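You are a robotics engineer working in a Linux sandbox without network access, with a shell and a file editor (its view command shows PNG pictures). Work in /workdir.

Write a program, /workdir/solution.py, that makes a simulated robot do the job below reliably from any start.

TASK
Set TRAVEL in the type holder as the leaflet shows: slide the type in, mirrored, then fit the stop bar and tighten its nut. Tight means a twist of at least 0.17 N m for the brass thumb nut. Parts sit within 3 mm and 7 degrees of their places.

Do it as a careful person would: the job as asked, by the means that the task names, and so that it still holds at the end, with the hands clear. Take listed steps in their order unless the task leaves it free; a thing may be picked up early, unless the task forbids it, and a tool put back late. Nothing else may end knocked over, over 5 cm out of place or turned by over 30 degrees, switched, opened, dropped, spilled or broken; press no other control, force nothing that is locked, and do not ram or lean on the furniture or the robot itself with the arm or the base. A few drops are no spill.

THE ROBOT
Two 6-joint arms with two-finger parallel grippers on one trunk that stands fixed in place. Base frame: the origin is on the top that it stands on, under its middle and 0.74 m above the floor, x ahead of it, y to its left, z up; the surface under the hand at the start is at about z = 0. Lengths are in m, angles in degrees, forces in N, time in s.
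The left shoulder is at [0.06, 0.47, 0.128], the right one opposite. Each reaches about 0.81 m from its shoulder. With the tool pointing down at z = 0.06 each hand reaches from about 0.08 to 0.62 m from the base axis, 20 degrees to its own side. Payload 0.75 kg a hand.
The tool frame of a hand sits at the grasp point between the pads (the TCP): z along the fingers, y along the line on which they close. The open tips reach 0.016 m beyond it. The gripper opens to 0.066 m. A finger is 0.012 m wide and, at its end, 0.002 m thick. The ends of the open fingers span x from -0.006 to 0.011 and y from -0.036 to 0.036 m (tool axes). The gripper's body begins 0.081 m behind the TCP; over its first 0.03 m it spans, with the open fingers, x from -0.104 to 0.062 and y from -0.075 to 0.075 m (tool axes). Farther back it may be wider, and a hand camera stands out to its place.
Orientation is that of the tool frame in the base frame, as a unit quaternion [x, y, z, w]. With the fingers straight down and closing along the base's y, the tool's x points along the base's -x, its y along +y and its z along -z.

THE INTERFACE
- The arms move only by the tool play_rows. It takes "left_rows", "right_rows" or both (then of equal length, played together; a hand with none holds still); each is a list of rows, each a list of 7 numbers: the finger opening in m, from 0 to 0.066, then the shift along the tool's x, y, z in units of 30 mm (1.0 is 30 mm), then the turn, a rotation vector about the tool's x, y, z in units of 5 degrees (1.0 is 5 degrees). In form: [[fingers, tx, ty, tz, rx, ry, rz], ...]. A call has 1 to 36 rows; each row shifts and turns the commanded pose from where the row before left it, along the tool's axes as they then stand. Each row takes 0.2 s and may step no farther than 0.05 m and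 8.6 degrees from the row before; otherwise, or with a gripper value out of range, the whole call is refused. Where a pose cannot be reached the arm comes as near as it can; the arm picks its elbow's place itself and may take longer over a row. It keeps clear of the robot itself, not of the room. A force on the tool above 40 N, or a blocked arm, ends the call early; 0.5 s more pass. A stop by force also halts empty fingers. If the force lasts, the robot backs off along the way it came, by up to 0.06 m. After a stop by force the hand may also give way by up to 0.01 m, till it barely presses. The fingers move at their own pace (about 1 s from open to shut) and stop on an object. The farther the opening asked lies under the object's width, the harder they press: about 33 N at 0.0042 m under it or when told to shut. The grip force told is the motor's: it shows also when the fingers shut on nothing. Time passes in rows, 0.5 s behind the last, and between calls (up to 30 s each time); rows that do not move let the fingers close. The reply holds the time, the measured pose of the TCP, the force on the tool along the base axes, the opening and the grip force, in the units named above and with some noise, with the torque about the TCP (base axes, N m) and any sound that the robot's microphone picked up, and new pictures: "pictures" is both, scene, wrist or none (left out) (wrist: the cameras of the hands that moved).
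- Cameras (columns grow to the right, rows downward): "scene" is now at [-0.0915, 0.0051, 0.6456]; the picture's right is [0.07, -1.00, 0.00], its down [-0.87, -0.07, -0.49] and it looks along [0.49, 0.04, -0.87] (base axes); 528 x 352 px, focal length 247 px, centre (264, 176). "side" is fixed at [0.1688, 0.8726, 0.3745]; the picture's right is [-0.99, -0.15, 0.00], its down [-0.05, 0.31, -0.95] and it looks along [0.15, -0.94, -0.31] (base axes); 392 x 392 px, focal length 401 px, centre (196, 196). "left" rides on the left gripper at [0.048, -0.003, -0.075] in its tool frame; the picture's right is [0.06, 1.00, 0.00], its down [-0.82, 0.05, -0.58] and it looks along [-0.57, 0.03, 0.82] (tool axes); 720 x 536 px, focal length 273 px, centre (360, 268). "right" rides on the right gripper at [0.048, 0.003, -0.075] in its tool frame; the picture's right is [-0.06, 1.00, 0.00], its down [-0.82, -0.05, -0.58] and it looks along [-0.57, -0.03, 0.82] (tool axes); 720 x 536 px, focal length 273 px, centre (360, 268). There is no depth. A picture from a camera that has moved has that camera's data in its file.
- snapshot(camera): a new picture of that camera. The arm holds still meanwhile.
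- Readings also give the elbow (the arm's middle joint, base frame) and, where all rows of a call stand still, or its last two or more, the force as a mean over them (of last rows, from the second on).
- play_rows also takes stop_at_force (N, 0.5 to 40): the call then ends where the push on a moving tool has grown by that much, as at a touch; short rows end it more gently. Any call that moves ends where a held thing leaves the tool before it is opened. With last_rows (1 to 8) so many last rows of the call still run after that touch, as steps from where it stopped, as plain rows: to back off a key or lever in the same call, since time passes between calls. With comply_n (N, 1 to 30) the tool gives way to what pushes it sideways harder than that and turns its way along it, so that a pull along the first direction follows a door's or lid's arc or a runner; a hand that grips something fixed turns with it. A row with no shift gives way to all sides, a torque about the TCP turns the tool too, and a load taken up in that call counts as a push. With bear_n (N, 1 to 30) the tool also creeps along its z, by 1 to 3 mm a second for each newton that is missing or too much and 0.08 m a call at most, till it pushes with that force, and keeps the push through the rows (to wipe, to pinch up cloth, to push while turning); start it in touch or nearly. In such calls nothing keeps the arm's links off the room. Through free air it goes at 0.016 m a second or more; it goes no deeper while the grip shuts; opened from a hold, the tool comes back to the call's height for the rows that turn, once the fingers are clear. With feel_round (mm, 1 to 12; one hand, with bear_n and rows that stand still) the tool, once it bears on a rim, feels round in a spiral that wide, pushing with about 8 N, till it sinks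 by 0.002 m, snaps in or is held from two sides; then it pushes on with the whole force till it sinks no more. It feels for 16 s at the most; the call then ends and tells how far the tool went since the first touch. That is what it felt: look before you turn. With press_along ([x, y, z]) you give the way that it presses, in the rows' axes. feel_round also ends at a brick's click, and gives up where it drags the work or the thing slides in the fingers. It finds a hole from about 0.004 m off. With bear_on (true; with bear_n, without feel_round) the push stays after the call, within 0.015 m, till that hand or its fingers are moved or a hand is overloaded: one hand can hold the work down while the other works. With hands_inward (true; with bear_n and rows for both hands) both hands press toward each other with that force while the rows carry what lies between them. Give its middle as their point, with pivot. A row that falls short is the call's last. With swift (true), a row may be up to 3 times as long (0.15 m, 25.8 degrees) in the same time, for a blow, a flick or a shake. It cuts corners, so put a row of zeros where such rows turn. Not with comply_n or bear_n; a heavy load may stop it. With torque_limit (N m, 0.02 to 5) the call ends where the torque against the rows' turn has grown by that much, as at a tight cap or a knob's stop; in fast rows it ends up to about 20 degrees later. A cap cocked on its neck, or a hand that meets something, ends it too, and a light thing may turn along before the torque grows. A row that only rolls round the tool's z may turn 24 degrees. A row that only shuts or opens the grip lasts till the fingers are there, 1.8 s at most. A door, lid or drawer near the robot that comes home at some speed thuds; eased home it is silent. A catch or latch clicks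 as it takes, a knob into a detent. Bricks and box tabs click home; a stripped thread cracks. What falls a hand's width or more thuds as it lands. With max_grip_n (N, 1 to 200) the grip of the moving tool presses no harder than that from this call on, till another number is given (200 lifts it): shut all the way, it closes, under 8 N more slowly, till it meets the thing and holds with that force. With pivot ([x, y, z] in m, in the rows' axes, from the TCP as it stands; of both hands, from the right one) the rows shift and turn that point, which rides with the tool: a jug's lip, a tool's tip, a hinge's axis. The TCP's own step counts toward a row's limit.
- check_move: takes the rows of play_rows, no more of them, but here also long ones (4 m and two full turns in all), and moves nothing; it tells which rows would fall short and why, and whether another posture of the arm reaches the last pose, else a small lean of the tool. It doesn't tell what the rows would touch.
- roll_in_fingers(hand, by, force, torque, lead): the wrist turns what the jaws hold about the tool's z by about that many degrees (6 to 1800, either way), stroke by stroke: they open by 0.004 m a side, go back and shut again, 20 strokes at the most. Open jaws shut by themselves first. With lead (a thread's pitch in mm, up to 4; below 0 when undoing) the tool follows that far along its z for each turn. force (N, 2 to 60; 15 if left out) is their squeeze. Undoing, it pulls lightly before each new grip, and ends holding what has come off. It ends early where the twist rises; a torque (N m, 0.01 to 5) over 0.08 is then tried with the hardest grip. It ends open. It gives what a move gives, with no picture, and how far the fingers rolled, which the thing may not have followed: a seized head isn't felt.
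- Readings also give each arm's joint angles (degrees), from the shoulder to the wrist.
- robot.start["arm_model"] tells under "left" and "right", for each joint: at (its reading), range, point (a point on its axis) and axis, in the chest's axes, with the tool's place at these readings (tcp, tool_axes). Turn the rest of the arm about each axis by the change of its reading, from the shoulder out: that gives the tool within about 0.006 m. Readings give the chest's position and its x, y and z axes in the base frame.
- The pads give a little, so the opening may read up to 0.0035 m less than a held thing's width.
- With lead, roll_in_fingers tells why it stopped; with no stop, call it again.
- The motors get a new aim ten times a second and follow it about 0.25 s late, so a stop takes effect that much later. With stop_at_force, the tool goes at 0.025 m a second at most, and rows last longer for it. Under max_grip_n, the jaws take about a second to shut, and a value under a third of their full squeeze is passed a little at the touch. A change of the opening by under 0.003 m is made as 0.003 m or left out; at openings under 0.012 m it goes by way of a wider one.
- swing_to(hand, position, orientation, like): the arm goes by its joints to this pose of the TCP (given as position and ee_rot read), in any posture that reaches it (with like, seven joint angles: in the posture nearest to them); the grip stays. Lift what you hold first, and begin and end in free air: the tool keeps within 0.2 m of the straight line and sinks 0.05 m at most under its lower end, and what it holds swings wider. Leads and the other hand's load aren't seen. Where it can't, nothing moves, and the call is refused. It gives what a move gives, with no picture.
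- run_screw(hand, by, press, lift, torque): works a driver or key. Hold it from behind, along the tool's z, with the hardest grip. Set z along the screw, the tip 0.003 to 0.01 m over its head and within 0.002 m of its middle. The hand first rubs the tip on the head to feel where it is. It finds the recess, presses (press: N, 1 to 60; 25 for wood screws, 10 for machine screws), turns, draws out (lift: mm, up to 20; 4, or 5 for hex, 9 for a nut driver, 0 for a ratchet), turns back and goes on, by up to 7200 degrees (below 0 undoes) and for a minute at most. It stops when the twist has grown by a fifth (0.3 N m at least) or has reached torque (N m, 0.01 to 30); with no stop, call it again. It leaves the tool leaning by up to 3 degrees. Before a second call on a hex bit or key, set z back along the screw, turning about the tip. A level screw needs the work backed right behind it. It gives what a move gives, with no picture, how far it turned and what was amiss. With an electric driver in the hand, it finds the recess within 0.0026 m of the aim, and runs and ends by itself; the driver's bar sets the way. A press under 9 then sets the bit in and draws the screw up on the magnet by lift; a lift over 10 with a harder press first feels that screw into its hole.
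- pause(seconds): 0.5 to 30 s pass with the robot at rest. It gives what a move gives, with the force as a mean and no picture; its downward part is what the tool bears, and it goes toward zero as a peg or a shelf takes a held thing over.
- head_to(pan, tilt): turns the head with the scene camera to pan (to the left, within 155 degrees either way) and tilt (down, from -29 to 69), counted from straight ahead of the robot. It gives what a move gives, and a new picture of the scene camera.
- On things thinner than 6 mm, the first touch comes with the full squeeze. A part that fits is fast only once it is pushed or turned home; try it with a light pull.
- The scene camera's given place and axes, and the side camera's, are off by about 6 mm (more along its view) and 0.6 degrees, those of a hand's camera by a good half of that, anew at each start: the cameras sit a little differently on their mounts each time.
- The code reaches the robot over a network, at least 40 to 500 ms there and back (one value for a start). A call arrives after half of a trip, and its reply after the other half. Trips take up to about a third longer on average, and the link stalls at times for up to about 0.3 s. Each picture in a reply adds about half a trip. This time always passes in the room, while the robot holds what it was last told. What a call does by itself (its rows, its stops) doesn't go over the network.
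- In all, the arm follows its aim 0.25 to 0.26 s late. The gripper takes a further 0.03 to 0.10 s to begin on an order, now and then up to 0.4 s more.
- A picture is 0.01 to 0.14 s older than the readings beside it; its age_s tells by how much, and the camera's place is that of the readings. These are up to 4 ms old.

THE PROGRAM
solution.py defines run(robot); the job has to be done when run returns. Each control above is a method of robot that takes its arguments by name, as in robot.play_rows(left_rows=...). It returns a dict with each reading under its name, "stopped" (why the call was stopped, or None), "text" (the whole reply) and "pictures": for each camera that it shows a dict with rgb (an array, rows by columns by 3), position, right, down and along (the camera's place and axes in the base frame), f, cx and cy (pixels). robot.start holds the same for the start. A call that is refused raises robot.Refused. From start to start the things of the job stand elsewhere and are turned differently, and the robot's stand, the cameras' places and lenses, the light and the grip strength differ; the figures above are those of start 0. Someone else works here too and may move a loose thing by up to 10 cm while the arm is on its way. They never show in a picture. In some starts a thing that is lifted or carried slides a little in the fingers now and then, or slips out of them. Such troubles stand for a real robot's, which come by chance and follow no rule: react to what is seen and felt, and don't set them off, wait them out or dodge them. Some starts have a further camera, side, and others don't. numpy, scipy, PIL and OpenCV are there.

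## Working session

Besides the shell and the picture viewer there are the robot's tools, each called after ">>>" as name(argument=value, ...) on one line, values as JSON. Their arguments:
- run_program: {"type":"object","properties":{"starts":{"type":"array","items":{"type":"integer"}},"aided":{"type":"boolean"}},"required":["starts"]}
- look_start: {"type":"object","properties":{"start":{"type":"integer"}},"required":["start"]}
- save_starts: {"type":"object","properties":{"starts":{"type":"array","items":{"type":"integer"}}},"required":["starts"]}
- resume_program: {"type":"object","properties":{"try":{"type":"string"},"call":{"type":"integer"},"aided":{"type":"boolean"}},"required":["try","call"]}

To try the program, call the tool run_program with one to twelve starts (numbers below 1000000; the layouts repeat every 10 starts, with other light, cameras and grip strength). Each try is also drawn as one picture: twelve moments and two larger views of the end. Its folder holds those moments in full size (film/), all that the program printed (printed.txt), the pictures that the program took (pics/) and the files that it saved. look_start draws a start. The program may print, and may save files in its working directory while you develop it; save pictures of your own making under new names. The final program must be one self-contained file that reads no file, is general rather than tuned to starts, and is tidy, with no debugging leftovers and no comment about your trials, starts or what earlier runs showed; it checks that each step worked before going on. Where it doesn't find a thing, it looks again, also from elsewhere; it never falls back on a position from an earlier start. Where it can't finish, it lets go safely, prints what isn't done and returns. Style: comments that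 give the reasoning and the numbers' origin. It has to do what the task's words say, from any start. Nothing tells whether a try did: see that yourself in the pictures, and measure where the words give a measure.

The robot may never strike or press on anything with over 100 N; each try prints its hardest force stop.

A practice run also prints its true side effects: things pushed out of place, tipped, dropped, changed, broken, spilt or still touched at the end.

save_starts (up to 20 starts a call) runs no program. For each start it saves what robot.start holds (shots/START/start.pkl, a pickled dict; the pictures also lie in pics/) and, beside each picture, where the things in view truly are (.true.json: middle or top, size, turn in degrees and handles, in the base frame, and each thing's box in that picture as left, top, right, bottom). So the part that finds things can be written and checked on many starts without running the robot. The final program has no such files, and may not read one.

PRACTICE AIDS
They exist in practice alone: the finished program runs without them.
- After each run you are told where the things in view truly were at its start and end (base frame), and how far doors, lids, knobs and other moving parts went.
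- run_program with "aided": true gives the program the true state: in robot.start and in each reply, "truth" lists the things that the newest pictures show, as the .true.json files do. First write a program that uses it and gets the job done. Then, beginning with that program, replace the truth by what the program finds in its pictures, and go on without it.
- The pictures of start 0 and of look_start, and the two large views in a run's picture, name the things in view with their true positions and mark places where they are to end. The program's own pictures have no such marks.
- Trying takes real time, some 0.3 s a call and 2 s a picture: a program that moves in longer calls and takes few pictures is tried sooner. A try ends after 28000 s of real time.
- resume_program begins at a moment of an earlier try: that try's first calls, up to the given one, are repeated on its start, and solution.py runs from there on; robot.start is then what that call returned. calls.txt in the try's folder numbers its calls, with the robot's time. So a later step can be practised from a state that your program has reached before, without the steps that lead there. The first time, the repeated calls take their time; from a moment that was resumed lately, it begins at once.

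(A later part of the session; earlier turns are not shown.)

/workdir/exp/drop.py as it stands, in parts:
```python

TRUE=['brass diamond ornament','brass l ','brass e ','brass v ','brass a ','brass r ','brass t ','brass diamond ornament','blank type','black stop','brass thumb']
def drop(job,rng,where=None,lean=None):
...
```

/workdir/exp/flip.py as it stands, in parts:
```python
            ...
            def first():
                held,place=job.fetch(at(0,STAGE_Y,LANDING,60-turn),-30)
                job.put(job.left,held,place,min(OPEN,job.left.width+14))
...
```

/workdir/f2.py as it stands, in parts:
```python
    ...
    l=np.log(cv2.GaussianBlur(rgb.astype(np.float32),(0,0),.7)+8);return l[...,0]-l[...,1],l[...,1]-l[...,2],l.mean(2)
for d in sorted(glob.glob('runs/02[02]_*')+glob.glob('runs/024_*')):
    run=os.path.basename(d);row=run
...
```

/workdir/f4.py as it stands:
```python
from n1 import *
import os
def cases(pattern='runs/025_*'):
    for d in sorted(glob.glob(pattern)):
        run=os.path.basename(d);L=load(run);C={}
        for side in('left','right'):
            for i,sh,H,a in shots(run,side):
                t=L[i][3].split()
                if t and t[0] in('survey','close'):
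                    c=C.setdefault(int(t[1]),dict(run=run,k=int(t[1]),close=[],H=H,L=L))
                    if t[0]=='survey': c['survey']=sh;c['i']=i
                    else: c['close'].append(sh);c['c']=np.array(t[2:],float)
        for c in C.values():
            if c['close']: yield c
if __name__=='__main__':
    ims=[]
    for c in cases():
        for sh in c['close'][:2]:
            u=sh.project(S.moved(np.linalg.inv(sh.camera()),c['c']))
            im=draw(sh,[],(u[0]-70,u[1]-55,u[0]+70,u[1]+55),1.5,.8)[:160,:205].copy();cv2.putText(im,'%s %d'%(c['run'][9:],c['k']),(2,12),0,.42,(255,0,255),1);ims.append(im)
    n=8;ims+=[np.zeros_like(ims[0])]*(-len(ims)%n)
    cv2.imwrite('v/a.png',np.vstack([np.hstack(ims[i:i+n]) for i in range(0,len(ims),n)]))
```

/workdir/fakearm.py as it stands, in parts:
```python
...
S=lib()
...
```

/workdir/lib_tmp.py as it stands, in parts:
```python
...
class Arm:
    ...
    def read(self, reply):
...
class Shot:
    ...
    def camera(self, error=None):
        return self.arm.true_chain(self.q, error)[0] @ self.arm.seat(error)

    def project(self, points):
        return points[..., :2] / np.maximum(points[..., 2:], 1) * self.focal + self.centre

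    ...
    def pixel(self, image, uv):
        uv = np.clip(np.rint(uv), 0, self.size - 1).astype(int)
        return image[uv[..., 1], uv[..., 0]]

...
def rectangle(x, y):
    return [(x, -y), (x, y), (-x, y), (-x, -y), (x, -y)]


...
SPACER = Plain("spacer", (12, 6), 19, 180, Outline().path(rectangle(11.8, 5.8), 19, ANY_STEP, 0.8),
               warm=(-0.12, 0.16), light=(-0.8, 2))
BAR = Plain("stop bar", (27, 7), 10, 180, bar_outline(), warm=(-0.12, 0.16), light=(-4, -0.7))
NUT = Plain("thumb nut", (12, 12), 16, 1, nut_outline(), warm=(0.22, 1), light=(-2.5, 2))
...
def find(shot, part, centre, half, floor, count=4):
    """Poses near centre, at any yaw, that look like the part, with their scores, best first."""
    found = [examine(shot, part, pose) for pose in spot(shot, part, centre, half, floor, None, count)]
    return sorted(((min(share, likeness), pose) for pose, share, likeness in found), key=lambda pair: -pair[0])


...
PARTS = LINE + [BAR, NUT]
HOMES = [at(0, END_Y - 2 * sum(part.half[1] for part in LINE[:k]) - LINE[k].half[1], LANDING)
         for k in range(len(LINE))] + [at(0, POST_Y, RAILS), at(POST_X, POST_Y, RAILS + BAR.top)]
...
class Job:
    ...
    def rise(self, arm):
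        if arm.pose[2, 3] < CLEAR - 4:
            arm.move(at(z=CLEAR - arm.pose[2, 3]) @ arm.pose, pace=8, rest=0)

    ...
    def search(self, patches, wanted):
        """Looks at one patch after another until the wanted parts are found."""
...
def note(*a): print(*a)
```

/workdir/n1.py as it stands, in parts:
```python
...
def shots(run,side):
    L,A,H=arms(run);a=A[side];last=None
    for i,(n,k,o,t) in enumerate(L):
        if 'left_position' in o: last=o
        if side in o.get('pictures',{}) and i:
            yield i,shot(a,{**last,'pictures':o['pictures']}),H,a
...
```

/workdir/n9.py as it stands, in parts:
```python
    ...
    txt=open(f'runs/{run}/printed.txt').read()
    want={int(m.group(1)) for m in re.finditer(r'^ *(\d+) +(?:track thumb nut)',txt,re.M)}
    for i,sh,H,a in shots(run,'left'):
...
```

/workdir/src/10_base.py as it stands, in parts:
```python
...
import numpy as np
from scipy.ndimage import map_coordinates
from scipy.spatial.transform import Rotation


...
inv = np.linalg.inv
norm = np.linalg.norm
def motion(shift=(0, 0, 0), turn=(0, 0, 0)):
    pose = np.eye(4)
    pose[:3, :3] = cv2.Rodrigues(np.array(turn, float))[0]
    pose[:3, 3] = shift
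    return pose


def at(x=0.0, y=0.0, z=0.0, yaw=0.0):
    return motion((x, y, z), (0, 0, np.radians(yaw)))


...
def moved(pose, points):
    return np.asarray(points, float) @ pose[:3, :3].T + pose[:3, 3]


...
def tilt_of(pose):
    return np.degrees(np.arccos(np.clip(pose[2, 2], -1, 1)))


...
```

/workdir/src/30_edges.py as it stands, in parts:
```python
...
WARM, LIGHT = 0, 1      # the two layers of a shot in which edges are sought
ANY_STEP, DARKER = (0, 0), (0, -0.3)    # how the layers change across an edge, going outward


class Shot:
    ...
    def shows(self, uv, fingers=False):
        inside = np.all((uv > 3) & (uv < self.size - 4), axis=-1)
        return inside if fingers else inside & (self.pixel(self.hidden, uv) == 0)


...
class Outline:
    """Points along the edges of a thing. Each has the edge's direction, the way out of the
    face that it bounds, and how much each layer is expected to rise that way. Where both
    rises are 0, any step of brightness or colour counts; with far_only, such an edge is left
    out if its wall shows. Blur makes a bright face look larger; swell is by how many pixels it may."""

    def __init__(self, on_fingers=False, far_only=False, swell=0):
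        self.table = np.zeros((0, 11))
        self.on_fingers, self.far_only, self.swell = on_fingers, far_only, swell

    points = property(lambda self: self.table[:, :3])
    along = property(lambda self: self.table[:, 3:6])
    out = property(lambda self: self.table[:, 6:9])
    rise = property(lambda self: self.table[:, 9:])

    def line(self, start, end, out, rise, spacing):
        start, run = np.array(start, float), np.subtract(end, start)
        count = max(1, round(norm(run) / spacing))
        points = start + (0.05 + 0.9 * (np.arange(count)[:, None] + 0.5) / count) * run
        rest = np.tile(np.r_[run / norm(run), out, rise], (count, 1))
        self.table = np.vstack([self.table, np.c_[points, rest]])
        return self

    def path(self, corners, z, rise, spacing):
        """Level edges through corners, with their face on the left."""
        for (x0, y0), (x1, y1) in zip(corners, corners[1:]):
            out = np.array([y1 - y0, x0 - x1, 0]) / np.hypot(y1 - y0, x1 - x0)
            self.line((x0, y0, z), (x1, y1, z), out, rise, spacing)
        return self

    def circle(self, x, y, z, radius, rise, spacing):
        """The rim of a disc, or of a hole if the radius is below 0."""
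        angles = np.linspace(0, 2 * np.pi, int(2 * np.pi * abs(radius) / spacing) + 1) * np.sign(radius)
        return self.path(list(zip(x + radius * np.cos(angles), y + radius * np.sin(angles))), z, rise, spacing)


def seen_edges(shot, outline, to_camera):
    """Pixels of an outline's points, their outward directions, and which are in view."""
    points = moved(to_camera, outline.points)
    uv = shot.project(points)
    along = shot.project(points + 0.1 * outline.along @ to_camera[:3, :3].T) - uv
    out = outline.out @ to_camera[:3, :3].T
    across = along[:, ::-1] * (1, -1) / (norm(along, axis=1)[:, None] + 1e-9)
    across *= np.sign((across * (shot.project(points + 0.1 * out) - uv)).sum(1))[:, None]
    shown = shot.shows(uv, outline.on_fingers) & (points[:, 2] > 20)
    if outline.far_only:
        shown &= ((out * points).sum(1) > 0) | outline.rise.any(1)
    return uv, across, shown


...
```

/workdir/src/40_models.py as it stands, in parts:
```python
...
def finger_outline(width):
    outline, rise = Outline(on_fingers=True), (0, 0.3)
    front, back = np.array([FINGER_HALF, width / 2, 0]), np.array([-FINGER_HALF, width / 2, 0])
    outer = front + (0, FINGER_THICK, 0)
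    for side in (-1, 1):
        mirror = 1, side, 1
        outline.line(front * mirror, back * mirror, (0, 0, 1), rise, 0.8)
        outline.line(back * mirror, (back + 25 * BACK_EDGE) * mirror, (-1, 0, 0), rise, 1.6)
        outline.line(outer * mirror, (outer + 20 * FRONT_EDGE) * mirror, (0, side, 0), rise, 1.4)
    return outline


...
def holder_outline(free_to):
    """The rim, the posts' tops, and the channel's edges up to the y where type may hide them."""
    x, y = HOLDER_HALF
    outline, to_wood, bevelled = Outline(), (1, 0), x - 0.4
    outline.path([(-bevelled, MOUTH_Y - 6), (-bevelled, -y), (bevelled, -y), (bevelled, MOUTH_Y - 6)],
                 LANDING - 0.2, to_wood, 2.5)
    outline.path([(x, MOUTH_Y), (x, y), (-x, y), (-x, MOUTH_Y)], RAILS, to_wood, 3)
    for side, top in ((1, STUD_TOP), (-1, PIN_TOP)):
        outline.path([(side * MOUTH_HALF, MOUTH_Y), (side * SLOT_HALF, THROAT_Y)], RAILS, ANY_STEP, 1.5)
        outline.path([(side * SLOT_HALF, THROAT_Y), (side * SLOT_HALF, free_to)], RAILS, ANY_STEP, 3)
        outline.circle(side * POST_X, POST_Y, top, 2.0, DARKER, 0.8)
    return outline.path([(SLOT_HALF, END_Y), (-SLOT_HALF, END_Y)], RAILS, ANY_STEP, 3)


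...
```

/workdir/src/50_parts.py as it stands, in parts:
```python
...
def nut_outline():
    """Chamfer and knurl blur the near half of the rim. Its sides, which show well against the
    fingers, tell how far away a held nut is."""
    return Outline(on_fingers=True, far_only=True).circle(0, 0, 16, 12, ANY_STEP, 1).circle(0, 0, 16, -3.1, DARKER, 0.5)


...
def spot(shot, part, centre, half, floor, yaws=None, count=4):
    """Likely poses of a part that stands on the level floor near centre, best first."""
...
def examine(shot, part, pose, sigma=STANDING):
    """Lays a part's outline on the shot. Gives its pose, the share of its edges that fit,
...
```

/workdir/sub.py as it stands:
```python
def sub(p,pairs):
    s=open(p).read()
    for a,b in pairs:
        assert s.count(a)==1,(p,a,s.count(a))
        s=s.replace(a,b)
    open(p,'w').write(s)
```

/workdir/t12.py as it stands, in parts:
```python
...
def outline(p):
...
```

View /workdir/v/a.png

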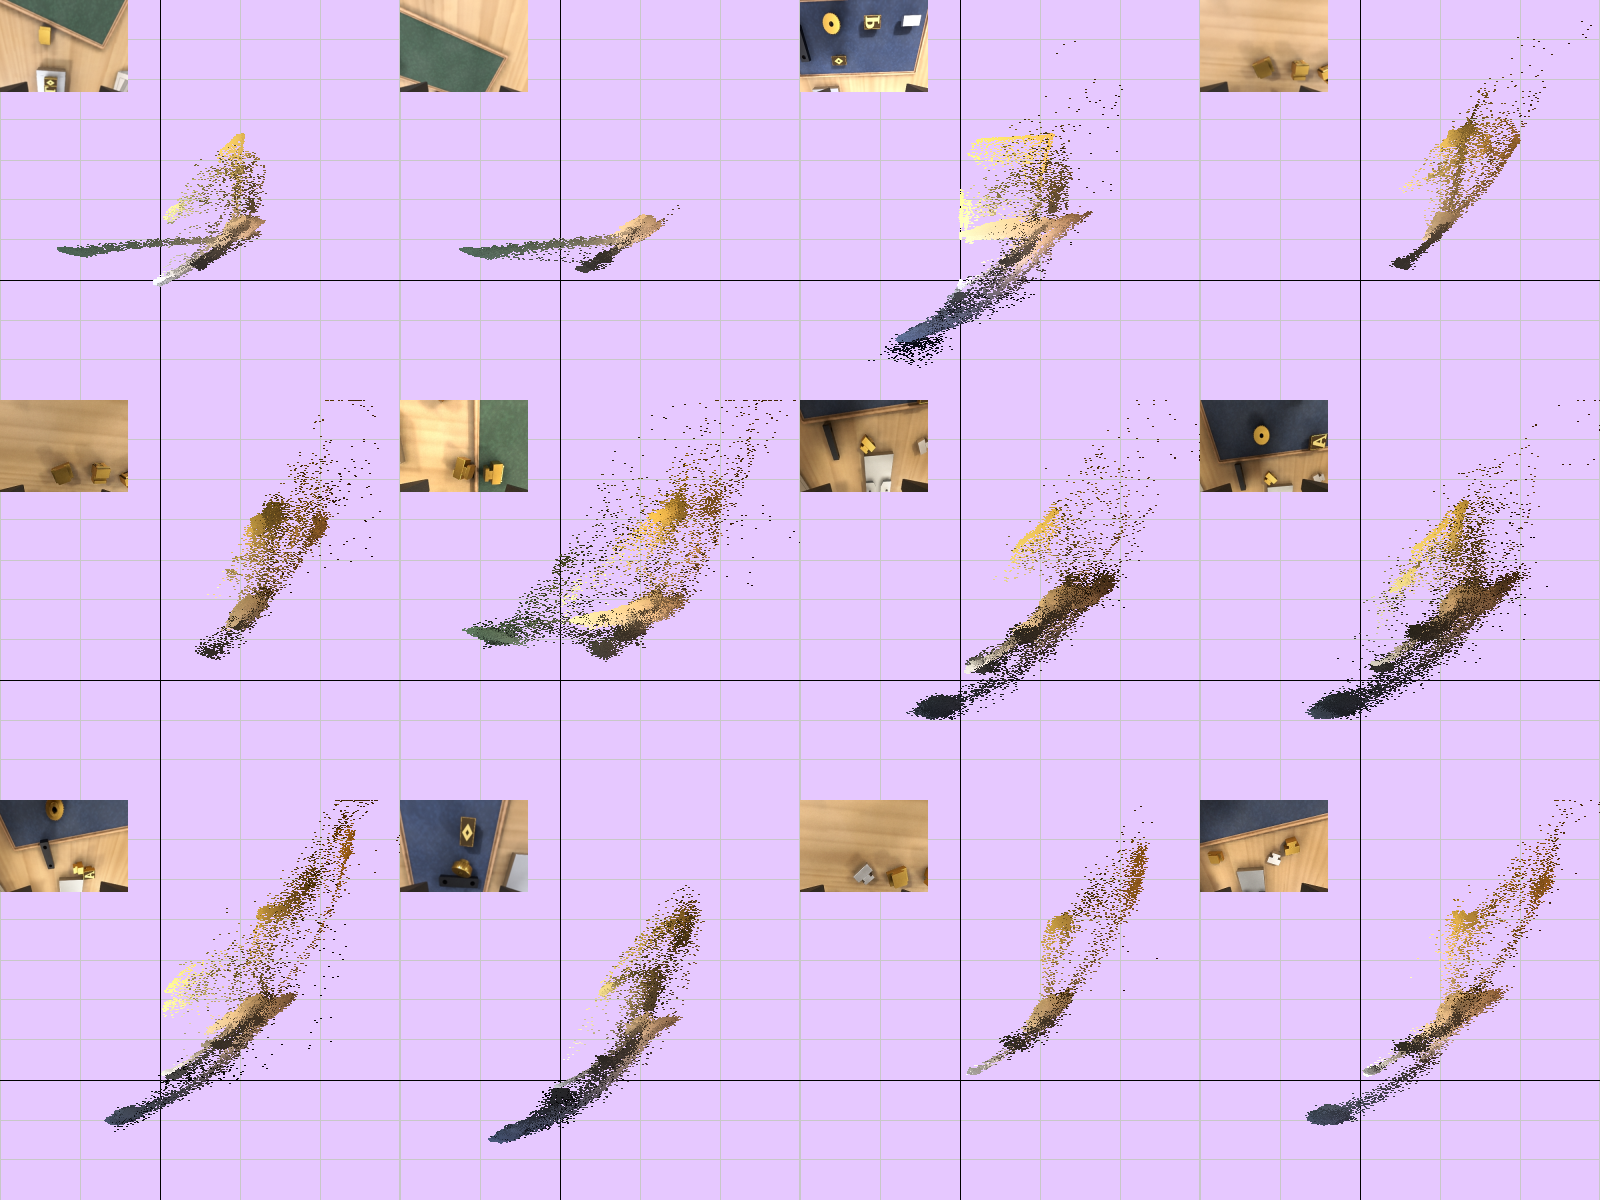

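```bash
cd /workdir && python - <<'E'
from sub import sub
sub('src/10_base.py',[('from scipy.ndimage import map_coordinates\n','from scipy.ndimage import map_coordinates\nfrom scipy.optimize import minimize\n')])
E
cat > src/55_fallen.py <<'E'
# ------------------------------------------------------------ fallen parts
# A part that has slipped out of the fingers may lie any way up, or lean on something. Its
# inner edges hardly show, so it is told by its colour and its silhouettes from several sides.

def prism(corners, low, high):
    return np.array([(x, y, z) for x, y in corners for z in (low, high)], float)


def body_of(part):
    """The convex pieces of a part: the nut's hub and wheel, or a type's foot, neck, head and glyph."""
    if part is BAR:
        return [prism(rectangle(*part.half), 0, part.top)]
    if part is NUT:
        ring = np.array([moved(at(yaw=yaw), (1, 0, 0))[:2] for yaw in range(0, 360, 20)])
        return [prism(6.5 * ring, 0, 6), prism(12.2 * ring, 6, 15)]
    body = [prism(rectangle(x, part.half[1]), low, high) for x, low, high in ((8, 0, 4), (5, 4, 9), (12, 9, 19))]
    if part is not SPACER:
        body.append(prism(cv2.convexHull(np.float32(part.outline.points[:, :2]))[:, 0], 19, 21))
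    return body


def tint(shot, part, others):
    """For each pixel 1 if it has the part's colour and -1 if not, but 0 where the fingers or
    other things, given as points and poses, may hide the part. Colours are taken against the wood's."""
    red, green, blue = np.log(cv2.GaussianBlur(np.float32(shot.rgb), (0, 0), 0.7) + 8).transpose(2, 0, 1)
    wood = (np.abs(red - green - 0.2) < 0.1) & (np.abs(green - blue - 0.32) < 0.12) & (shot.hidden == 0)
    yellow, warm, light = (layer - np.median(layer[wood]) for layer in
                           (green - blue - 0.6 * np.maximum(red - green, 0.1), red - blue, green))
    if part is BAR:         # dark, and neither brown nor as blue as the felt
        margin = np.min([-0.2 - warm, warm + 0.68, (-0.6 - light) / 2], axis=0)
    elif part is SPACER:    # grey and bright
        margin = np.minimum(-0.13 - warm, (light + 0.6) / 2)
    else:                   # brass is yellower by 0.4, or by 0.2 where it glares
        margin = yellow - 0.15
    free = np.uint8(shot.hidden == 0)
    for points, pose in others:
        hull = cv2.convexHull(np.int32(shot.project(moved(inv(shot.camera()) @ pose, points))))
        cv2.polylines(cv2.fillConvexPoly(free, hull, 0), [hull], True, 0, 3)
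    return np.clip(margin / 0.06, -1, 1) * free


def lumps(shots, part, others, centre, half, heights):
    """Points near centre where all shots show a lump of the part's colour and size, clearest first."""
    axes = [np.arange(c - h, c + h + 1, 2.0) for c, h in zip(centre, np.broadcast_to(half, 2))] + [heights]
    grid, score = np.stack(np.meshgrid(*axes, indexing="ij"), -1), 0
    for shot in shots:
        to_camera = inv(shot.camera())
        size = 0.4 * norm(part.half) * shot.focal / moved(to_camera, (*centre, 10))[2]
        colour = np.maximum(tint(shot, part, others), 0)
        lump = cv2.GaussianBlur(colour, (0, 0), size) - cv2.GaussianBlur(colour, (0, 0), 2.5 * size)
        score = score + shot.pixel(lump, shot.project(moved(to_camera, grid))) / len(shots)
    points = []
    while score.max() > 0.2:
        points.append(grid[np.unravel_index(score.argmax(), score.shape)])
        note("      lump", points[-1], round(score.max(), 2))  # DEV
        score[norm(grid[..., :2] - points[-1][:2], axis=-1) < 25] = 0
    return points


def match_body(shots, part, others, point):
    """The pose in which the part, lying about point, covers most of its colour and least else,
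    and how well the two then overlap, from 0 to 1."""
    body, windows = body_of(part), []
    points, splits = np.vstack(body) - (0, 0, part.top / 2), np.cumsum([len(piece) for piece in body])[:-1]
    for shot in shots:      # cut out at 0.3 mm a pixel
        to_camera, reach = inv(shot.camera()), norm(part.half) + 14
        middle = moved(to_camera, point)
        zoom, size = middle[2] / shot.focal / 0.3, int(2 * reach / 0.3)
        warp = np.c_[zoom * np.eye(2), size / 2 - zoom * shot.project(middle)]
        windows.append((shot, to_camera, warp, cv2.warpAffine(tint(shot, part, others), warp, (size, size))))

    def covers(numbers):
        placed = moved(motion(point + numbers[:3], numbers[3:] / 15), points)   # turns count by a 15 mm lever
        for shot, to_camera, warp, colour in windows:
            mask = np.zeros(colour.shape, np.uint8)
            for piece in np.split(shot.project(moved(to_camera, placed)) @ warp[:, :2] + warp[:, 2], splits):
                cv2.fillConvexPoly(mask, cv2.convexHull(np.int32(16 * piece)), 1, shift=4)
            yield colour, mask

    def cost(numbers):
        return -sum(cv2.mean(colour, mask)[0] * cv2.countNonZero(mask) for colour, mask in covers(numbers))

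    def refine(numbers, steps):
        simplex = numbers + np.vstack([np.zeros(6), 2 * np.eye(6)])
        return minimize(cost, numbers, method="Nelder-Mead", options=dict(initial_simplex=simplex, maxfev=steps)).x

    # Every part looks much the same after half a turn about its own z axis.
    turns = [Rotation.from_euler("ZYZ", (heading, tilt, spin), degrees=True).as_rotvec()
             for tilt in range(0, 181, 30) for heading in range(0, 360 if tilt % 180 else 1, 20)
             for spin in range(0, 1 if part is NUT else 180, 30)]
    tries = [np.r_[0, 0, 0, 15 * turn] for turn in turns]
    for keep, steps in ((40, 50), (8, 150), (3, 300)):
        tries = [refine(numbers, steps) for numbers in sorted(tries, key=cost)[:keep]]
    best = min(tries, key=cost)
    both, either = 0, 1
    for colour, mask in covers(best):
        near = cv2.dilate(mask, np.ones((21, 21))) > 0
        both += (colour[mask > 0] > 0).sum()
        either += (colour[mask > 0] < 0).sum() + (colour[near] > 0).sum()
    note("      costs", [round(cost(t)) for t in tries])  # DEV
    return motion(point + best[:3], best[3:] / 15) @ at(z=-part.top / 2), both / either


E
cat > f5.py <<'E'
from f4 import *
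import time,re
NAMES=['brass diamond ornament','brass l ','brass e ','brass v ','brass a ','brass r ','brass t ','brass diamond ornament','blank type','black stop','brass thumb']
def others(c):
    return [(np.vstack(S.body_of(S.PARTS[k])),c['H']@S.HOMES[k]) for k in (0,1)]
def overlay(sh,part,pose,oth,k=1.5):
    u=sh.project(S.moved(np.linalg.inv(sh.camera())@pose,(0,0,part.top/2)));box=(u[0]-60,u[1]-52,u[0]+60,u[1]+52)
    t=S.tint(sh,part,oth);rgb=sh.rgb;m=np.zeros((536*4,720*4),np.uint8)
    for p in S.body_of(part): cv2.fillConvexPoly(m,cv2.convexHull(np.int32((sh.project(S.moved(np.linalg.inv(sh.camera())@pose,p))+.5)*4)),1)
    out=[]
    for img in (rgb,np.uint8(np.repeat(t[...,None]*100+128,3,2))):
        big=cv2.resize(img[...,::-1],None,fx=4,fy=4);cv2.drawContours(big,cv2.findContours(m,cv2.RETR_LIST,cv2.CHAIN_APPROX_NONE)[0],-1,(255,0,255),2)
        big=cv2.copyMakeBorder(big,400,400,400,400,0);x,y=int(box[0]*4)+400,int(box[1]*4)+400
        out.append(cv2.resize(big[y:y+416,x:x+480],(165,143),interpolation=cv2.INTER_AREA))
    return out
if __name__=='__main__':
  ims=[];S.note=lambda *a:None
  for c in cases(sys.argv[1]):
    part=S.PARTS[c['k']];oth=others(c);t0=time.time();sh=c['close'][:4]
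    T=[l for l in open('runs/%s/printed.txt'%c['run']) if 'DROP' in l and int(l.split()[0])==c['i']][0]
    P=S.lumps(sh,part,oth,c['c'][:2]+(5,-5),24,np.arange(4,46,2.))
    if not P: print(c['run'],part.name,'no lump');continue
    pose,q=S.match_body(sh,part,oth,P[0])
    print(c['run'],part.name,len(sh),P[0],S.moved(pose,(0,0,part.top/2)),'tilt %.0f low %.1f q %.2f'%(S.tilt_of(pose),S.moved(pose,np.vstack(S.body_of(part)))[:,2].min(),q),'true',re.search(r'\] (\S+ \S+ \[[^\]]*\]) holder',T).group(1),'%.1fs'%(time.time()-t0))
    a=overlay(sh[0],part,pose,oth);b=overlay(sh[1],part,pose,oth);cv2.putText(a[0],'%s %d'%(c['run'][9:],c['k']),(2,12),0,.42,(255,0,255),1);ims+=[a[0],a[1],b[1]]
  n=9;ims+=[np.zeros_like(ims[0])]*(-len(ims)%n)
  cv2.imwrite('v/a.png',np.vstack([np.hstack(ims[i:i+n]) for i in range(0,len(ims),n)]))
E
python f5.py 'runs/025_*'
```

```text
025_start21 E 4 [277. 343.   8.] [276.93 343.44   6.26] tilt 87 low -2.2 q 0.90 true -41.0 90 [0.0, 0.016] 1.3s
025_start21 V 4 [280. 198.   8.] [279.61 198.93   8.88] tilt 88 low -1.2 q 0.89 true -93.0 90 [0.0, 0.019] 1.3s
025_start21 A 4 [282.  41.   6.] [283.37  41.54   7.08] tilt 5 low -4.5 q 0.70 true -82.0 0 [0.0, 0.021] 1.3s
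025_start21 R 4 [354. 407.  12.] [353.15 407.58  13.83] tilt 91 low 4.5 q 0.92 true -84.0 90 [0.004, 0.022] 1.3s
025_start21 T 4 [354. 371.   8.] [352.12 372.54   9.83] tilt 118 low -1.9 q 0.86 true 78.0 119 [-0.001, 0.024] 1.3s
025_start21 ornament 4 [306.  28.  14.] [305.78  28.41  11.09] tilt 90 low -0.9 q 0.89 true -82.0 90 [0.0, 0.024] 1.2s
025_start21 stop bar 4 [364.   0.  12.] [363.12   0.86  10.26] tilt 102 low -4.9 q 0.83 true 6.0 11 [0.0, 0.02] 1.4s
025_start29 E 4 [340. 169.  32.] [340.9  168.76  28.11] tilt 20 low 15.1 q 0.85 true -75.0 30 [0.014, 0.046] 1.2s
025_start29 V 4 [236. 184.  12.] [237.09 184.42  10.7 ] tilt 179 low 0.1 q 0.94 true -49.0 180 [0.0, 0.021] 1.3s
025_start29 A 4 [265.  26.  10.] [264.63  26.12   9.08] tilt 89 low -1.5 q 0.91 true 102.0 90 [0.0, 0.02] 1.3s
025_start29 R 4 [426. 174.  10.] [425.74 173.4   10.02] tilt 180 low -0.5 q 0.95 true -150.0 180 [0.0, 0.021] 1.3s
025_start29 T 4 [340. 167.  28.] [341.58 168.94  26.86] tilt 19 low 14.1 q 0.83 true -137.0 0 [0.022, 0.042] 1.3s
025_start33 E 4 [317. 193.  32.] [317.18 192.29  29.43] tilt 83 low 16.4 q 0.78 true 122.0 90 [0.022, 0.038] 1.3s
025_start33 V 4 [269. 372.  12.] [268.35 371.21   7.93] tilt 98 low -5.2 q 0.72 true -116.0 0 [0.0, 0.021] 1.3s
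025_start33 A 4 [189.  19.  18.] [189.31  17.86  11.94] tilt 92 low -0.4 q 0.62 true -91.0 0 [0.004, 0.025] 1.3s
025_start33 R 4 [326. 233.  28.] [324.96 231.63  27.55] tilt 62 low 14.3 q 0.84 true 0.0 58 [0.017, 0.044] 1.3s
025_start33 T 4 [403. 320.   6.] [405.37 319.86   8.56] tilt 2 low -2.3 q 0.75 true 98.0 0 [0.0, 0.021] 1.3s
025_start33 ornament 4 [276.  -1.  20.] [276.1   -2.6    7.65] tilt 87 low -4.7 q 0.53 true -91.0 0 [0.004, 0.025] 1.3s
025_start33 stop bar 4 [333. -10.  10.] [333.19  -9.86   8.16] tilt 80 low -2.2 q 0.84 true 1.0 0 [0.004, 0.014] 1.4s
025_start33 thumb nut 4 [315.  -6.  12.] [314.11  -5.21  12.33] tilt 61 low 0.8 q 0.89 true -173.0 52 [-0.003, 0.031] 1.1s
025_start34 E 4 [331. 286.  10.] [330.81 285.76   8.35] tilt 88 low -0.0 q 0.92 true 128.0 90 [0.0, 0.016] 1.3s
025_start34 V 4 [329. 176.  38.] [329.47 176.72  27.98] tilt 94 low 15.1 q 0.61 true -76.0 0 [0.022, 0.042] 1.3s
025_start34 A 4 [282. -58.  18.] [283.86 -56.72  13.13] tilt 99 low -0.9 q 0.66 true -87.0 0 [0.004, 0.025] 1.3s
025_start34 R 4 [378. 263.  12.] [377.98 264.01   8.87] tilt 1 low -1.8 q 0.85 true -83.0 0 [0.0, 0.021] 1.3s
025_start34 T 4 [383. 196.   8.] [382.09 196.7    8.39] tilt 88 low -0.6 q 0.92 true 9.0 90 [0.0, 0.017] 1.3s
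025_start34 ornament 4 [367.   1.   6.] [366.57   1.9    6.18] tilt 91 low -1.1 q 0.92 true 49.0 90 [0.0, 0.014] 1.3s
025_start34 spacer 4 [263.  10.  10.] [262.67   9.37   6.61] tilt 76 low -1.5 q 0.83 true -152.0 90 [0.0, 0.012] 1.1s
```

View /workdir/v/a.png

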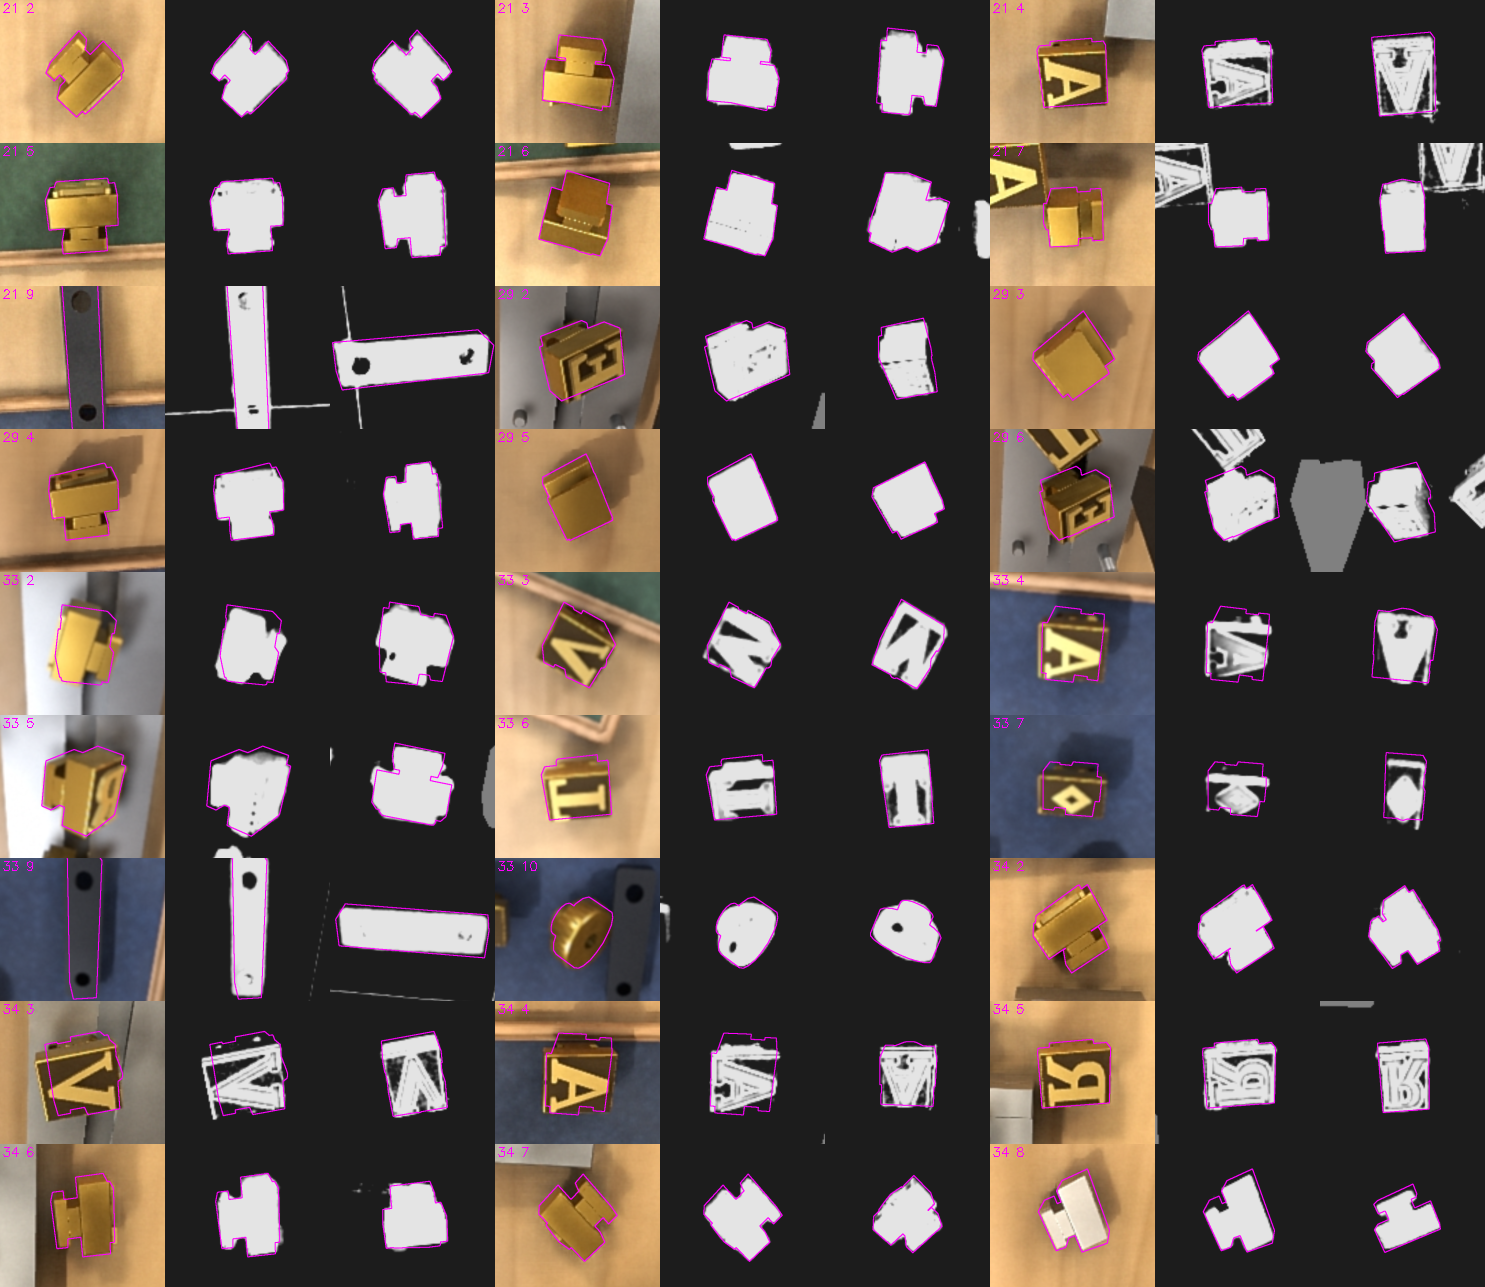

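```bash
cd /workdir && cat > f6.py <<'E'
from f5 import *
S.note=lambda *a:None
def layers(sh):
    red,green,blue=np.log(cv2.GaussianBlur(np.float32(sh.rgb),(0,0),.7)+8).transpose(2,0,1)
    wood=(np.abs(red-green-.2)<.1)&(np.abs(green-blue-.32)<.12)&(sh.hidden==0)
    return np.stack([l-np.median(l[wood]) for l in (green-blue-.6*np.maximum(red-green,.1),red-blue,green)],-1),wood.mean()
for c in cases():
    part=S.PARTS[c['k']]
    if not isinstance(part,S.Letter): continue
    for sh in c['close'][:2]:
        f=[h for fl in (2,20) for h in S.find(sh,part,c['c'][:2],20,fl) if h[0]>.8]
        l,wm=layers(sh)
        if not f:
            u=sh.project(S.moved(np.linalg.inv(sh.camera()),c['c'])).astype(int);w=l[u[1]-70:u[1]+70,u[0]-70:u[0]+70][sh.hidden[u[1]-70:u[1]+70,u[0]-70:u[0]+70]==0]
            t=cv2.dilate(np.uint8(S.tint(sh,part,[])>.9),np.ones((7,7)))[u[1]-70:u[1]+70,u[0]-70:u[0]+70][sh.hidden[u[1]-70:u[1]+70,u[0]-70:u[0]+70]==0]
            w=w[(w[:,2]<-.5)&(t==0)&(w[:,1]>-.2)]
            if len(w)>50 and sh is c['close'][0]: print('   shadow',c['run'],c['k'],len(w),np.percentile(w,[50,95],axis=0).ravel())
            continue
        uv=sh.project(S.moved(np.linalg.inv(sh.camera())@f[0][1],part.face[~part.ink]));v=sh.pixel(l,uv)
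        print(c['run'],part.name,np.percentile(v,[15,50],axis=0).ravel(),round(wm,2))
E
python f6.py
```

```text
   shadow 025_start21 2 407 [-0.05  0.01 -0.55 -0.02  0.1  -0.5 ]
   shadow 025_start21 3 2197 [-0.04 -0.02 -0.7   0.01  0.09 -0.52]
025_start21 A [ 0.06  0.13 -1.12  0.12  0.22 -1.03] 0.44
025_start21 A [ 0.09  0.16 -1.23  0.16  0.26 -1.15] 0.36
   shadow 025_start21 5 150 [-0.02  0.06 -0.62  0.03  0.16 -0.51]
   shadow 025_start21 6 816 [-0.02  0.08 -0.67  0.03  0.17 -0.51]
   shadow 025_start21 7 2802 [-0.04 -0.   -0.81  0.05  0.12 -0.54]
   shadow 025_start29 3 77 [-0.03 -0.01 -0.52 -0.02  0.02 -0.5 ]
   shadow 025_start29 4 1889 [-0.03  0.01 -0.7   0.01  0.2  -0.51]
   shadow 025_start29 5 1778 [-0.04 -0.03 -0.62  0.01  0.08 -0.52]
025_start29 T [ 0.06  0.11 -1.14  0.11  0.16 -1.04] 0.41
025_start29 T [ 0.08  0.15 -1.4   0.14  0.23 -1.27] 0.39
   shadow 025_start33 2 1218 [ 0.    0.05 -0.62  0.04  0.11 -0.52]
025_start33 V [ 0.08  0.13 -1.13  0.16  0.22 -1.  ] 0.31
025_start33 V [ 0.09  0.17 -1.31  0.19  0.28 -1.22] 0.4
025_start33 A [ 0.03  0.07 -1.01  0.11  0.15 -0.92] 0.41
025_start33 A [ 0.07  0.12 -1.24  0.13  0.2  -1.13] 0.38
   shadow 025_start33 5 1968 [-0.    0.05 -0.65  0.04  0.13 -0.52]
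025_start33 T [ 0.06  0.11 -1.05  0.15  0.21 -0.99] 0.43
025_start33 T [ 0.1   0.17 -1.27  0.18  0.28 -1.2 ] 0.36
025_start33 ornament [ 0.03  0.05 -0.96  0.07  0.11 -0.84] 0.39
025_start33 ornament [ 0.07  0.13 -1.21  0.11  0.17 -1.15] 0.34
   shadow 025_start34 2 3408 [-0.04 -0.02 -0.69  0.03  0.11 -0.52]
025_start34 V [ 0.06  0.12 -1.17  0.1   0.16 -1.11] 0.38
025_start34 V [ 0.08  0.16 -1.32  0.13  0.21 -1.22] 0.37
025_start34 A [ 0.05  0.13 -1.23  0.09  0.19 -1.18] 0.36
025_start34 A [ 0.09  0.18 -1.47  0.17  0.3  -1.37] 0.35
025_start34 R [ 0.1   0.2  -1.25  0.26  0.39 -1.14] 0.39
025_start34 R [ 0.12  0.27 -1.32  0.32  0.53 -1.18] 0.19
   shadow 025_start34 6 2829 [-0.02  0.03 -0.84  0.04  0.15 -0.59]
   shadow 025_start34 7 1736 [-0.04 -0.01 -0.61  0.02  0.23 -0.51]
```

```bash
cd /workdir && cp -r src src_bak1 && python - <<'E'
from sub import sub
sub('src/30_edges.py',[
('''ANY_STEP, DARKER = (0, 0), (0, -0.3)    # how the layers change across an edge, going outward
''','''# Kinds of edges: how much each layer rises across them, going outward (where both are 0, any step
# of brightness or colour counts), and whether they count only while the wall below them is hidden.
WARMER, LIGHTER, DARKER, ANY_STEP, FAR_STEP = (1, 0, 0), (0, 0.3, 0), (0, -0.3, 0), (0, 0, 0), (0, 0, 1)
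'''),
('''face that it bounds, and how much each layer is expected to rise that way. Where both
    rises are 0, any step of brightness or colour counts; with far_only, such an edge is left
    out if its wall shows. Blur makes a bright face look larger; swell is by how many pixels it may."""

    def __init__(self, on_fingers=False, far_only=False, swell=0):
        self.table = np.zeros((0, 11))
        self.on_fingers, self.far_only, self.swell = on_fingers, far_only, swell
''','''face that it bounds, and its kind. Blur makes a bright face look larger; swell is by how
    many pixels it may."""

    def __init__(self, on_fingers=False, swell=0):
        self.table = np.zeros((0, 12))
        self.on_fingers, self.swell = on_fingers, swell
'''),
('''    rise = property(lambda self: self.table[:, 9:])

    def line(self, start, end, out, rise, spacing):''','''    rise = property(lambda self: self.table[:, 9:11])
    far_only = property(lambda self: self.table[:, 11] > 0)

    def line(self, start, end, out, kind, spacing):'''),
('out, rise], (count, 1))','out, kind], (count, 1))'),
('def path(self, corners, z, rise, spacing):','def path(self, corners, z, kind, spacing):'),
('(x1, y1, z), out, rise, spacing)','(x1, y1, z), out, kind, spacing)'),
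('radius, rise, spacing):','radius, kind, spacing):'),
('np.sin(angles))), z, rise, spacing)','np.sin(angles))), z, kind, spacing)'),
('''    if outline.far_only:
        shown &= ((out * points).sum(1) > 0) | outline.rise.any(1)
    return uv, across, shown
''','''    return uv, across, shown & (((out * points).sum(1) > 0) | ~outline.far_only)
'''),
])
s=open('src/40_models.py').read()
s=s.replace('outline, rise = Outline(on_fingers=True), (0, 0.3)','outline = Outline(on_fingers=True)').replace(', rise, ',', LIGHTER, ').replace('outline, to_wood, bevelled = Outline(), (1, 0), x - 0.4','outline, bevelled = Outline(), x - 0.4').replace('to_wood','WARMER')
open('src/40_models.py','w').write(s)
sub('src/50_parts.py',[('''fingers, tell how far away a held nut is."""
    return Outline(on_fingers=True, far_only=True).circle(0, 0, 16, 12, ANY_STEP, 1).circle(0, 0, 16, -3.1, DARKER, 0.5)''',
'''fingers, tell how far away a held nut is. Its bore looks dark or bright by what lies under it."""
    return Outline(on_fingers=True).circle(0, 0, 16, 12, FAR_STEP, 1).circle(0, 0, 16, -3.1, ANY_STEP, 0.5)''')])
sub('src/55_fallen.py',[('0.6 * np.maximum(red - green, 0.1)','0.6 * np.maximum(np.abs(red - green), 0.1)'),
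('''# brass is yellower by 0.4, or by 0.2 where it glares
        margin = yellow - 0.15''','''# brass is yellower by 0.4, by 0.2 where it glares, and by 0.1 on a dark face
        margin = yellow - np.interp(light, (-0.9, -0.4), (0.04, 0.15))''')])
E
cat > n11.py <<'E'
"""nut tracking: old (dark bore) against new (either) on logged pictures"""
from n1 import *
import os,re,copy
S.note=lambda *a:None
old=copy.copy(S.NUT);old.outline=S.Outline(on_fingers=True).circle(0,0,16,12,S.FAR_STEP,1).circle(0,0,16,-3.1,S.DARKER,.5)
def best(sh,part,pose,hanging):
    r=[S.examine(sh,part,pose,S.HANGING if hanging else S.STANDING)]
    r+=[S.examine(sh,part,g,S.HANGING if hanging else S.STANDING) for g in S.spot(sh,part,pose[:2,3],6,pose[2,3],np.zeros(1),3)]
    return max(r,key=lambda t:t[1])
for d in sorted(glob.glob('runs/022_*')+glob.glob('runs/024_*')+glob.glob('runs/020_start[45]')):
    run=os.path.basename(d);T=open(d+'/printed.txt').read().split('\n')
    tr={int(l.split()[0]) for l in T if 'track thumb' in l};fo={int(l.split()[0]):l for l in T if 'found thumb' in l}
    out=[]
    for side in('left','right'):
      for i,sh,H,a in shots(run,side):
        if i in fo:
            c=np.array(re.search(r'\[(.*)\]',fo[i]).group(1).split(),float)
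            out.append('F%s/%s'%tuple(str([round(s,2) for s,p in S.find(sh,P,c[:2]+20,(95,75),4)][:2]) for P in(old,S.NUT)))
        if i in tr and sh.width<26:
            p=S.at(*S.moved(a.pose,(3,0,0))[:2],a.pose[2,3]-8);o,n=best(sh,old,p,1),best(sh,S.NUT,p,1)
            out.append('%.2f/%.2f:%.1f'%(o[1],n[1],np.linalg.norm((o[0]-n[0])[:2,3])))
    print(run,*out[:9])
E
python n11.py; python f5.py 'runs/025_*' | cut -c10-
```

```text
020_start4 0.94/0.93:0.0 0.95/0.95:0.0 F[np.float64(1.0), np.float64(1.0)]/[np.float64(1.0), np.float64(1.0)] 0.96/0.96:0.0
020_start5 0.93/0.93:0.0 0.96/0.96:0.0 F[np.float64(1.0), np.float64(1.0)]/[np.float64(1.0), np.float64(1.0)] 1.00/1.00:0.0
022_start21 0.93/0.93:0.0 0.98/0.98:0.0 F[np.float64(0.35), np.float64(0.34)]/[np.float64(0.51), np.float64(0.4)] F[np.float64(1.0), np.float64(1.0)]/[np.float64(1.0), np.float64(0.55)] 1.00/1.00:0.1
022_start29 0.93/0.93:0.0 0.96/0.95:0.1 F[np.float64(1.0), np.float64(1.0)]/[np.float64(1.0), np.float64(1.0)] 0.97/0.97:0.0
022_start30 0.89/0.89:0.0 0.95/0.95:0.0 F[np.float64(0.43), np.float64(0.41)]/[np.float64(0.55), np.float64(0.46)] F[np.float64(1.0), np.float64(1.0)]/[np.float64(1.0), np.float64(1.0)] 1.00/1.00:0.1
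022_start32 0.95/0.95:0.0 0.95/0.95:0.0 F[np.float64(1.0), np.float64(1.0)]/[np.float64(1.0), np.float64(1.0)] 1.00/1.00:0.0
022_start33 F[np.float64(1.0), np.float64(1.0)]/[np.float64(1.0), np.float64(1.0)]
022_start34 0.00/0.00:0.0 0.00/0.00:0.0 F[np.float64(0.42), np.float64(0.4)]/[np.float64(0.49), np.float64(0.45)] F[np.float64(1.0), np.float64(1.0)]/[np.float64(1.0), np.float64(0.61)] 0.99/1.00:0.1
022_start35 0.93/0.91:0.0 0.94/0.94:0.0 F[np.float64(1.0), np.float64(1.0)]/[np.float64(1.0), np.float64(1.0)] 0.99/0.99:0.1
022_start36 0.89/0.89:0.0 0.95/0.95:0.0 F[np.float64(0.97), np.float64(0.94)]/[np.float64(1.0), np.float64(1.0)]
022_start38 F[np.float64(1.0), np.float64(1.0)]/[np.float64(1.0), np.float64(1.0)]
022_start7 0.94/0.94:0.0 0.98/0.98:0.0 F[np.float64(1.0), np.float64(1.0)]/[np.float64(1.0), np.float64(1.0)] 0.86/0.86:0.0
024_start33 0.52/0.82:0.3 0.51/0.83:0.7 0.54/0.80:0.6 0.43/0.77:1.0 0.27/0.63:4.7 F[np.float64(1.0), np.float64(1.0)]/[np.float64(1.0), np.float64(1.0)] F[np.float64(1.0), np.float64(1.0)]/[np.float64(1.0), np.float64(1.0)] F[np.float64(1.0), np.float64(1.0)]/[np.float64(1.0), np.float64(0.52)] F[np.float64(1.0), np.float64(1.0)]/[np.float64(1.0), np.float64(1.0)]
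024_start5 0.00/0.88:3.7 0.31/0.91:4.9 0.37/0.38:0.5 0.31/0.84:5.8 0.37/0.78:6.4 0.33/0.93:6.8 F[np.float64(1.0), np.float64(1.0)]/[np.float64(1.0), np.float64(1.0)] 0.95/0.95:0.1 F[np.float64(0.94), np.float64(0.92)]/[np.float64(0.94), np.float64(0.92)]
21 E 4 [277. 343.   8.] [276.92 343.44   6.17] tilt 88 low -2.2 q 0.91 true -41.0 90 [0.0, 0.016] 1.7s
21 V 4 [280. 198.   8.] [279.98 199.03   9.24] tilt 89 low -0.4 q 0.90 true -93.0 90 [0.0, 0.019] 1.8s
21 A 4 [282.  41.   6.] [283.98  42.02   8.91] tilt 3 low -2.2 q 0.88 true -82.0 0 [0.0, 0.021] 1.8s
21 R 4 [354. 407.  12.] [353.11 407.59  13.83] tilt 88 low 4.5 q 0.93 true -84.0 90 [0.004, 0.022] 1.8s
21 T 4 [354. 371.   8.] [352.45 372.37  10.84] tilt 146 low -3.1 q 0.80 true 78.0 119 [-0.001, 0.024] 1.7s
21 ornament 4 [306.  28.  12.] [305.96  28.4   11.42] tilt 90 low -0.7 q 0.88 true -82.0 90 [0.0, 0.024] 1.6s
21 stop bar 4 [364.   0.  12.] [363.12   0.86  10.26] tilt 102 low -4.9 q 0.83 true 6.0 11 [0.0, 0.02] 1.4s
29 E 4 [340. 169.  32.] [341.08 168.82  28.23] tilt 27 low 14.8 q 0.87 true -75.0 30 [0.014, 0.046] 1.7s
29 V 4 [236. 184.  10.] [237.07 184.46  10.62] tilt 180 low 0.1 q 0.96 true -49.0 180 [0.0, 0.021] 1.7s
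29 A 4 [265.  26.  10.] [264.68  26.2    8.98] tilt 89 low -1.5 q 0.92 true 102.0 90 [0.0, 0.02] 1.8s
29 R 4 [426. 174.  10.] [425.78 173.41   9.9 ] tilt 180 low -0.7 q 0.96 true -150.0 180 [0.0, 0.021] 1.7s
29 T 4 [342. 169.  28.] [341.57 169.24  27.02] tilt 19 low 14.3 q 0.86 true -137.0 0 [0.022, 0.042] 1.7s
33 E 4 [317. 191.  30.] [318.22 191.59  27.4 ] tilt 93 low 18.6 q 0.81 true 122.0 90 [0.022, 0.038] 1.6s
33 V 4 [269. 372.  12.] [267.83 371.48   7.9 ] tilt 4 low -3.4 q 0.91 true -116.0 0 [0.0, 0.021] 1.7s
33 A 4 [191.  19.  14.] [188.91  17.88  13.22] tilt 97 low -0.0 q 0.81 true -91.0 0 [0.004, 0.025] 1.7s
33 R 4 [326. 233.  26.] [325.15 231.62  27.6 ] tilt 63 low 14.3 q 0.86 true 0.0 58 [0.017, 0.044] 1.7s
33 T 4 [405. 320.  10.] [405.63 319.76   9.18] tilt 3 low -1.8 q 0.90 true 98.0 0 [0.0, 0.021] 1.7s
33 ornament 4 [276.  -1.  16.] [275.46  -2.16  13.08] tilt 84 low 0.7 q 0.78 true -91.0 0 [0.004, 0.025] 1.6s
33 stop bar 4 [333. -10.  10.] [333.19  -9.86   8.16] tilt 80 low -2.2 q 0.84 true 1.0 0 [0.004, 0.014] 1.4s
33 thumb nut 4 [315.  -6.  10.] [314.03  -5.25  12.26] tilt 59 low 0.9 q 0.91 true -173.0 52 [-0.003, 0.031] 1.5s
34 E 4 [331. 286.   8.] [330.9  285.58   8.31] tilt 89 low 0.0 q 0.91 true 128.0 90 [0.0, 0.016] 1.7s
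34 V 4 [329. 176.  34.] [327.99 176.73  30.41] tilt 8 low 18.6 q 0.86 true -76.0 0 [0.022, 0.042] 1.7s
34 A 4 [284. -56.  16.] [283.41 -57.38  14.81] tilt 92 low 2.2 q 0.85 true -87.0 0 [0.004, 0.025] 1.7s
34 R 4 [378. 263.  12.] [377.75 263.85   9.64] tilt 1 low -1.0 q 0.91 true -83.0 0 [0.0, 0.021] 1.7s
34 T 4 [383. 196.   8.] [382.04 196.75   8.37] tilt 88 low -0.7 q 0.91 true 9.0 90 [0.0, 0.017] 1.7s
34 ornament 4 [367.   1.   6.] [366.55   1.88   6.22] tilt 91 low -1.1 q 0.93 true 49.0 90 [0.0, 0.014] 1.7s
34 spacer 4 [263.  10.  10.] [262.67   9.37   6.61] tilt 76 low -1.5 q 0.83 true -152.0 90 [0.0, 0.012] 1.1s
```

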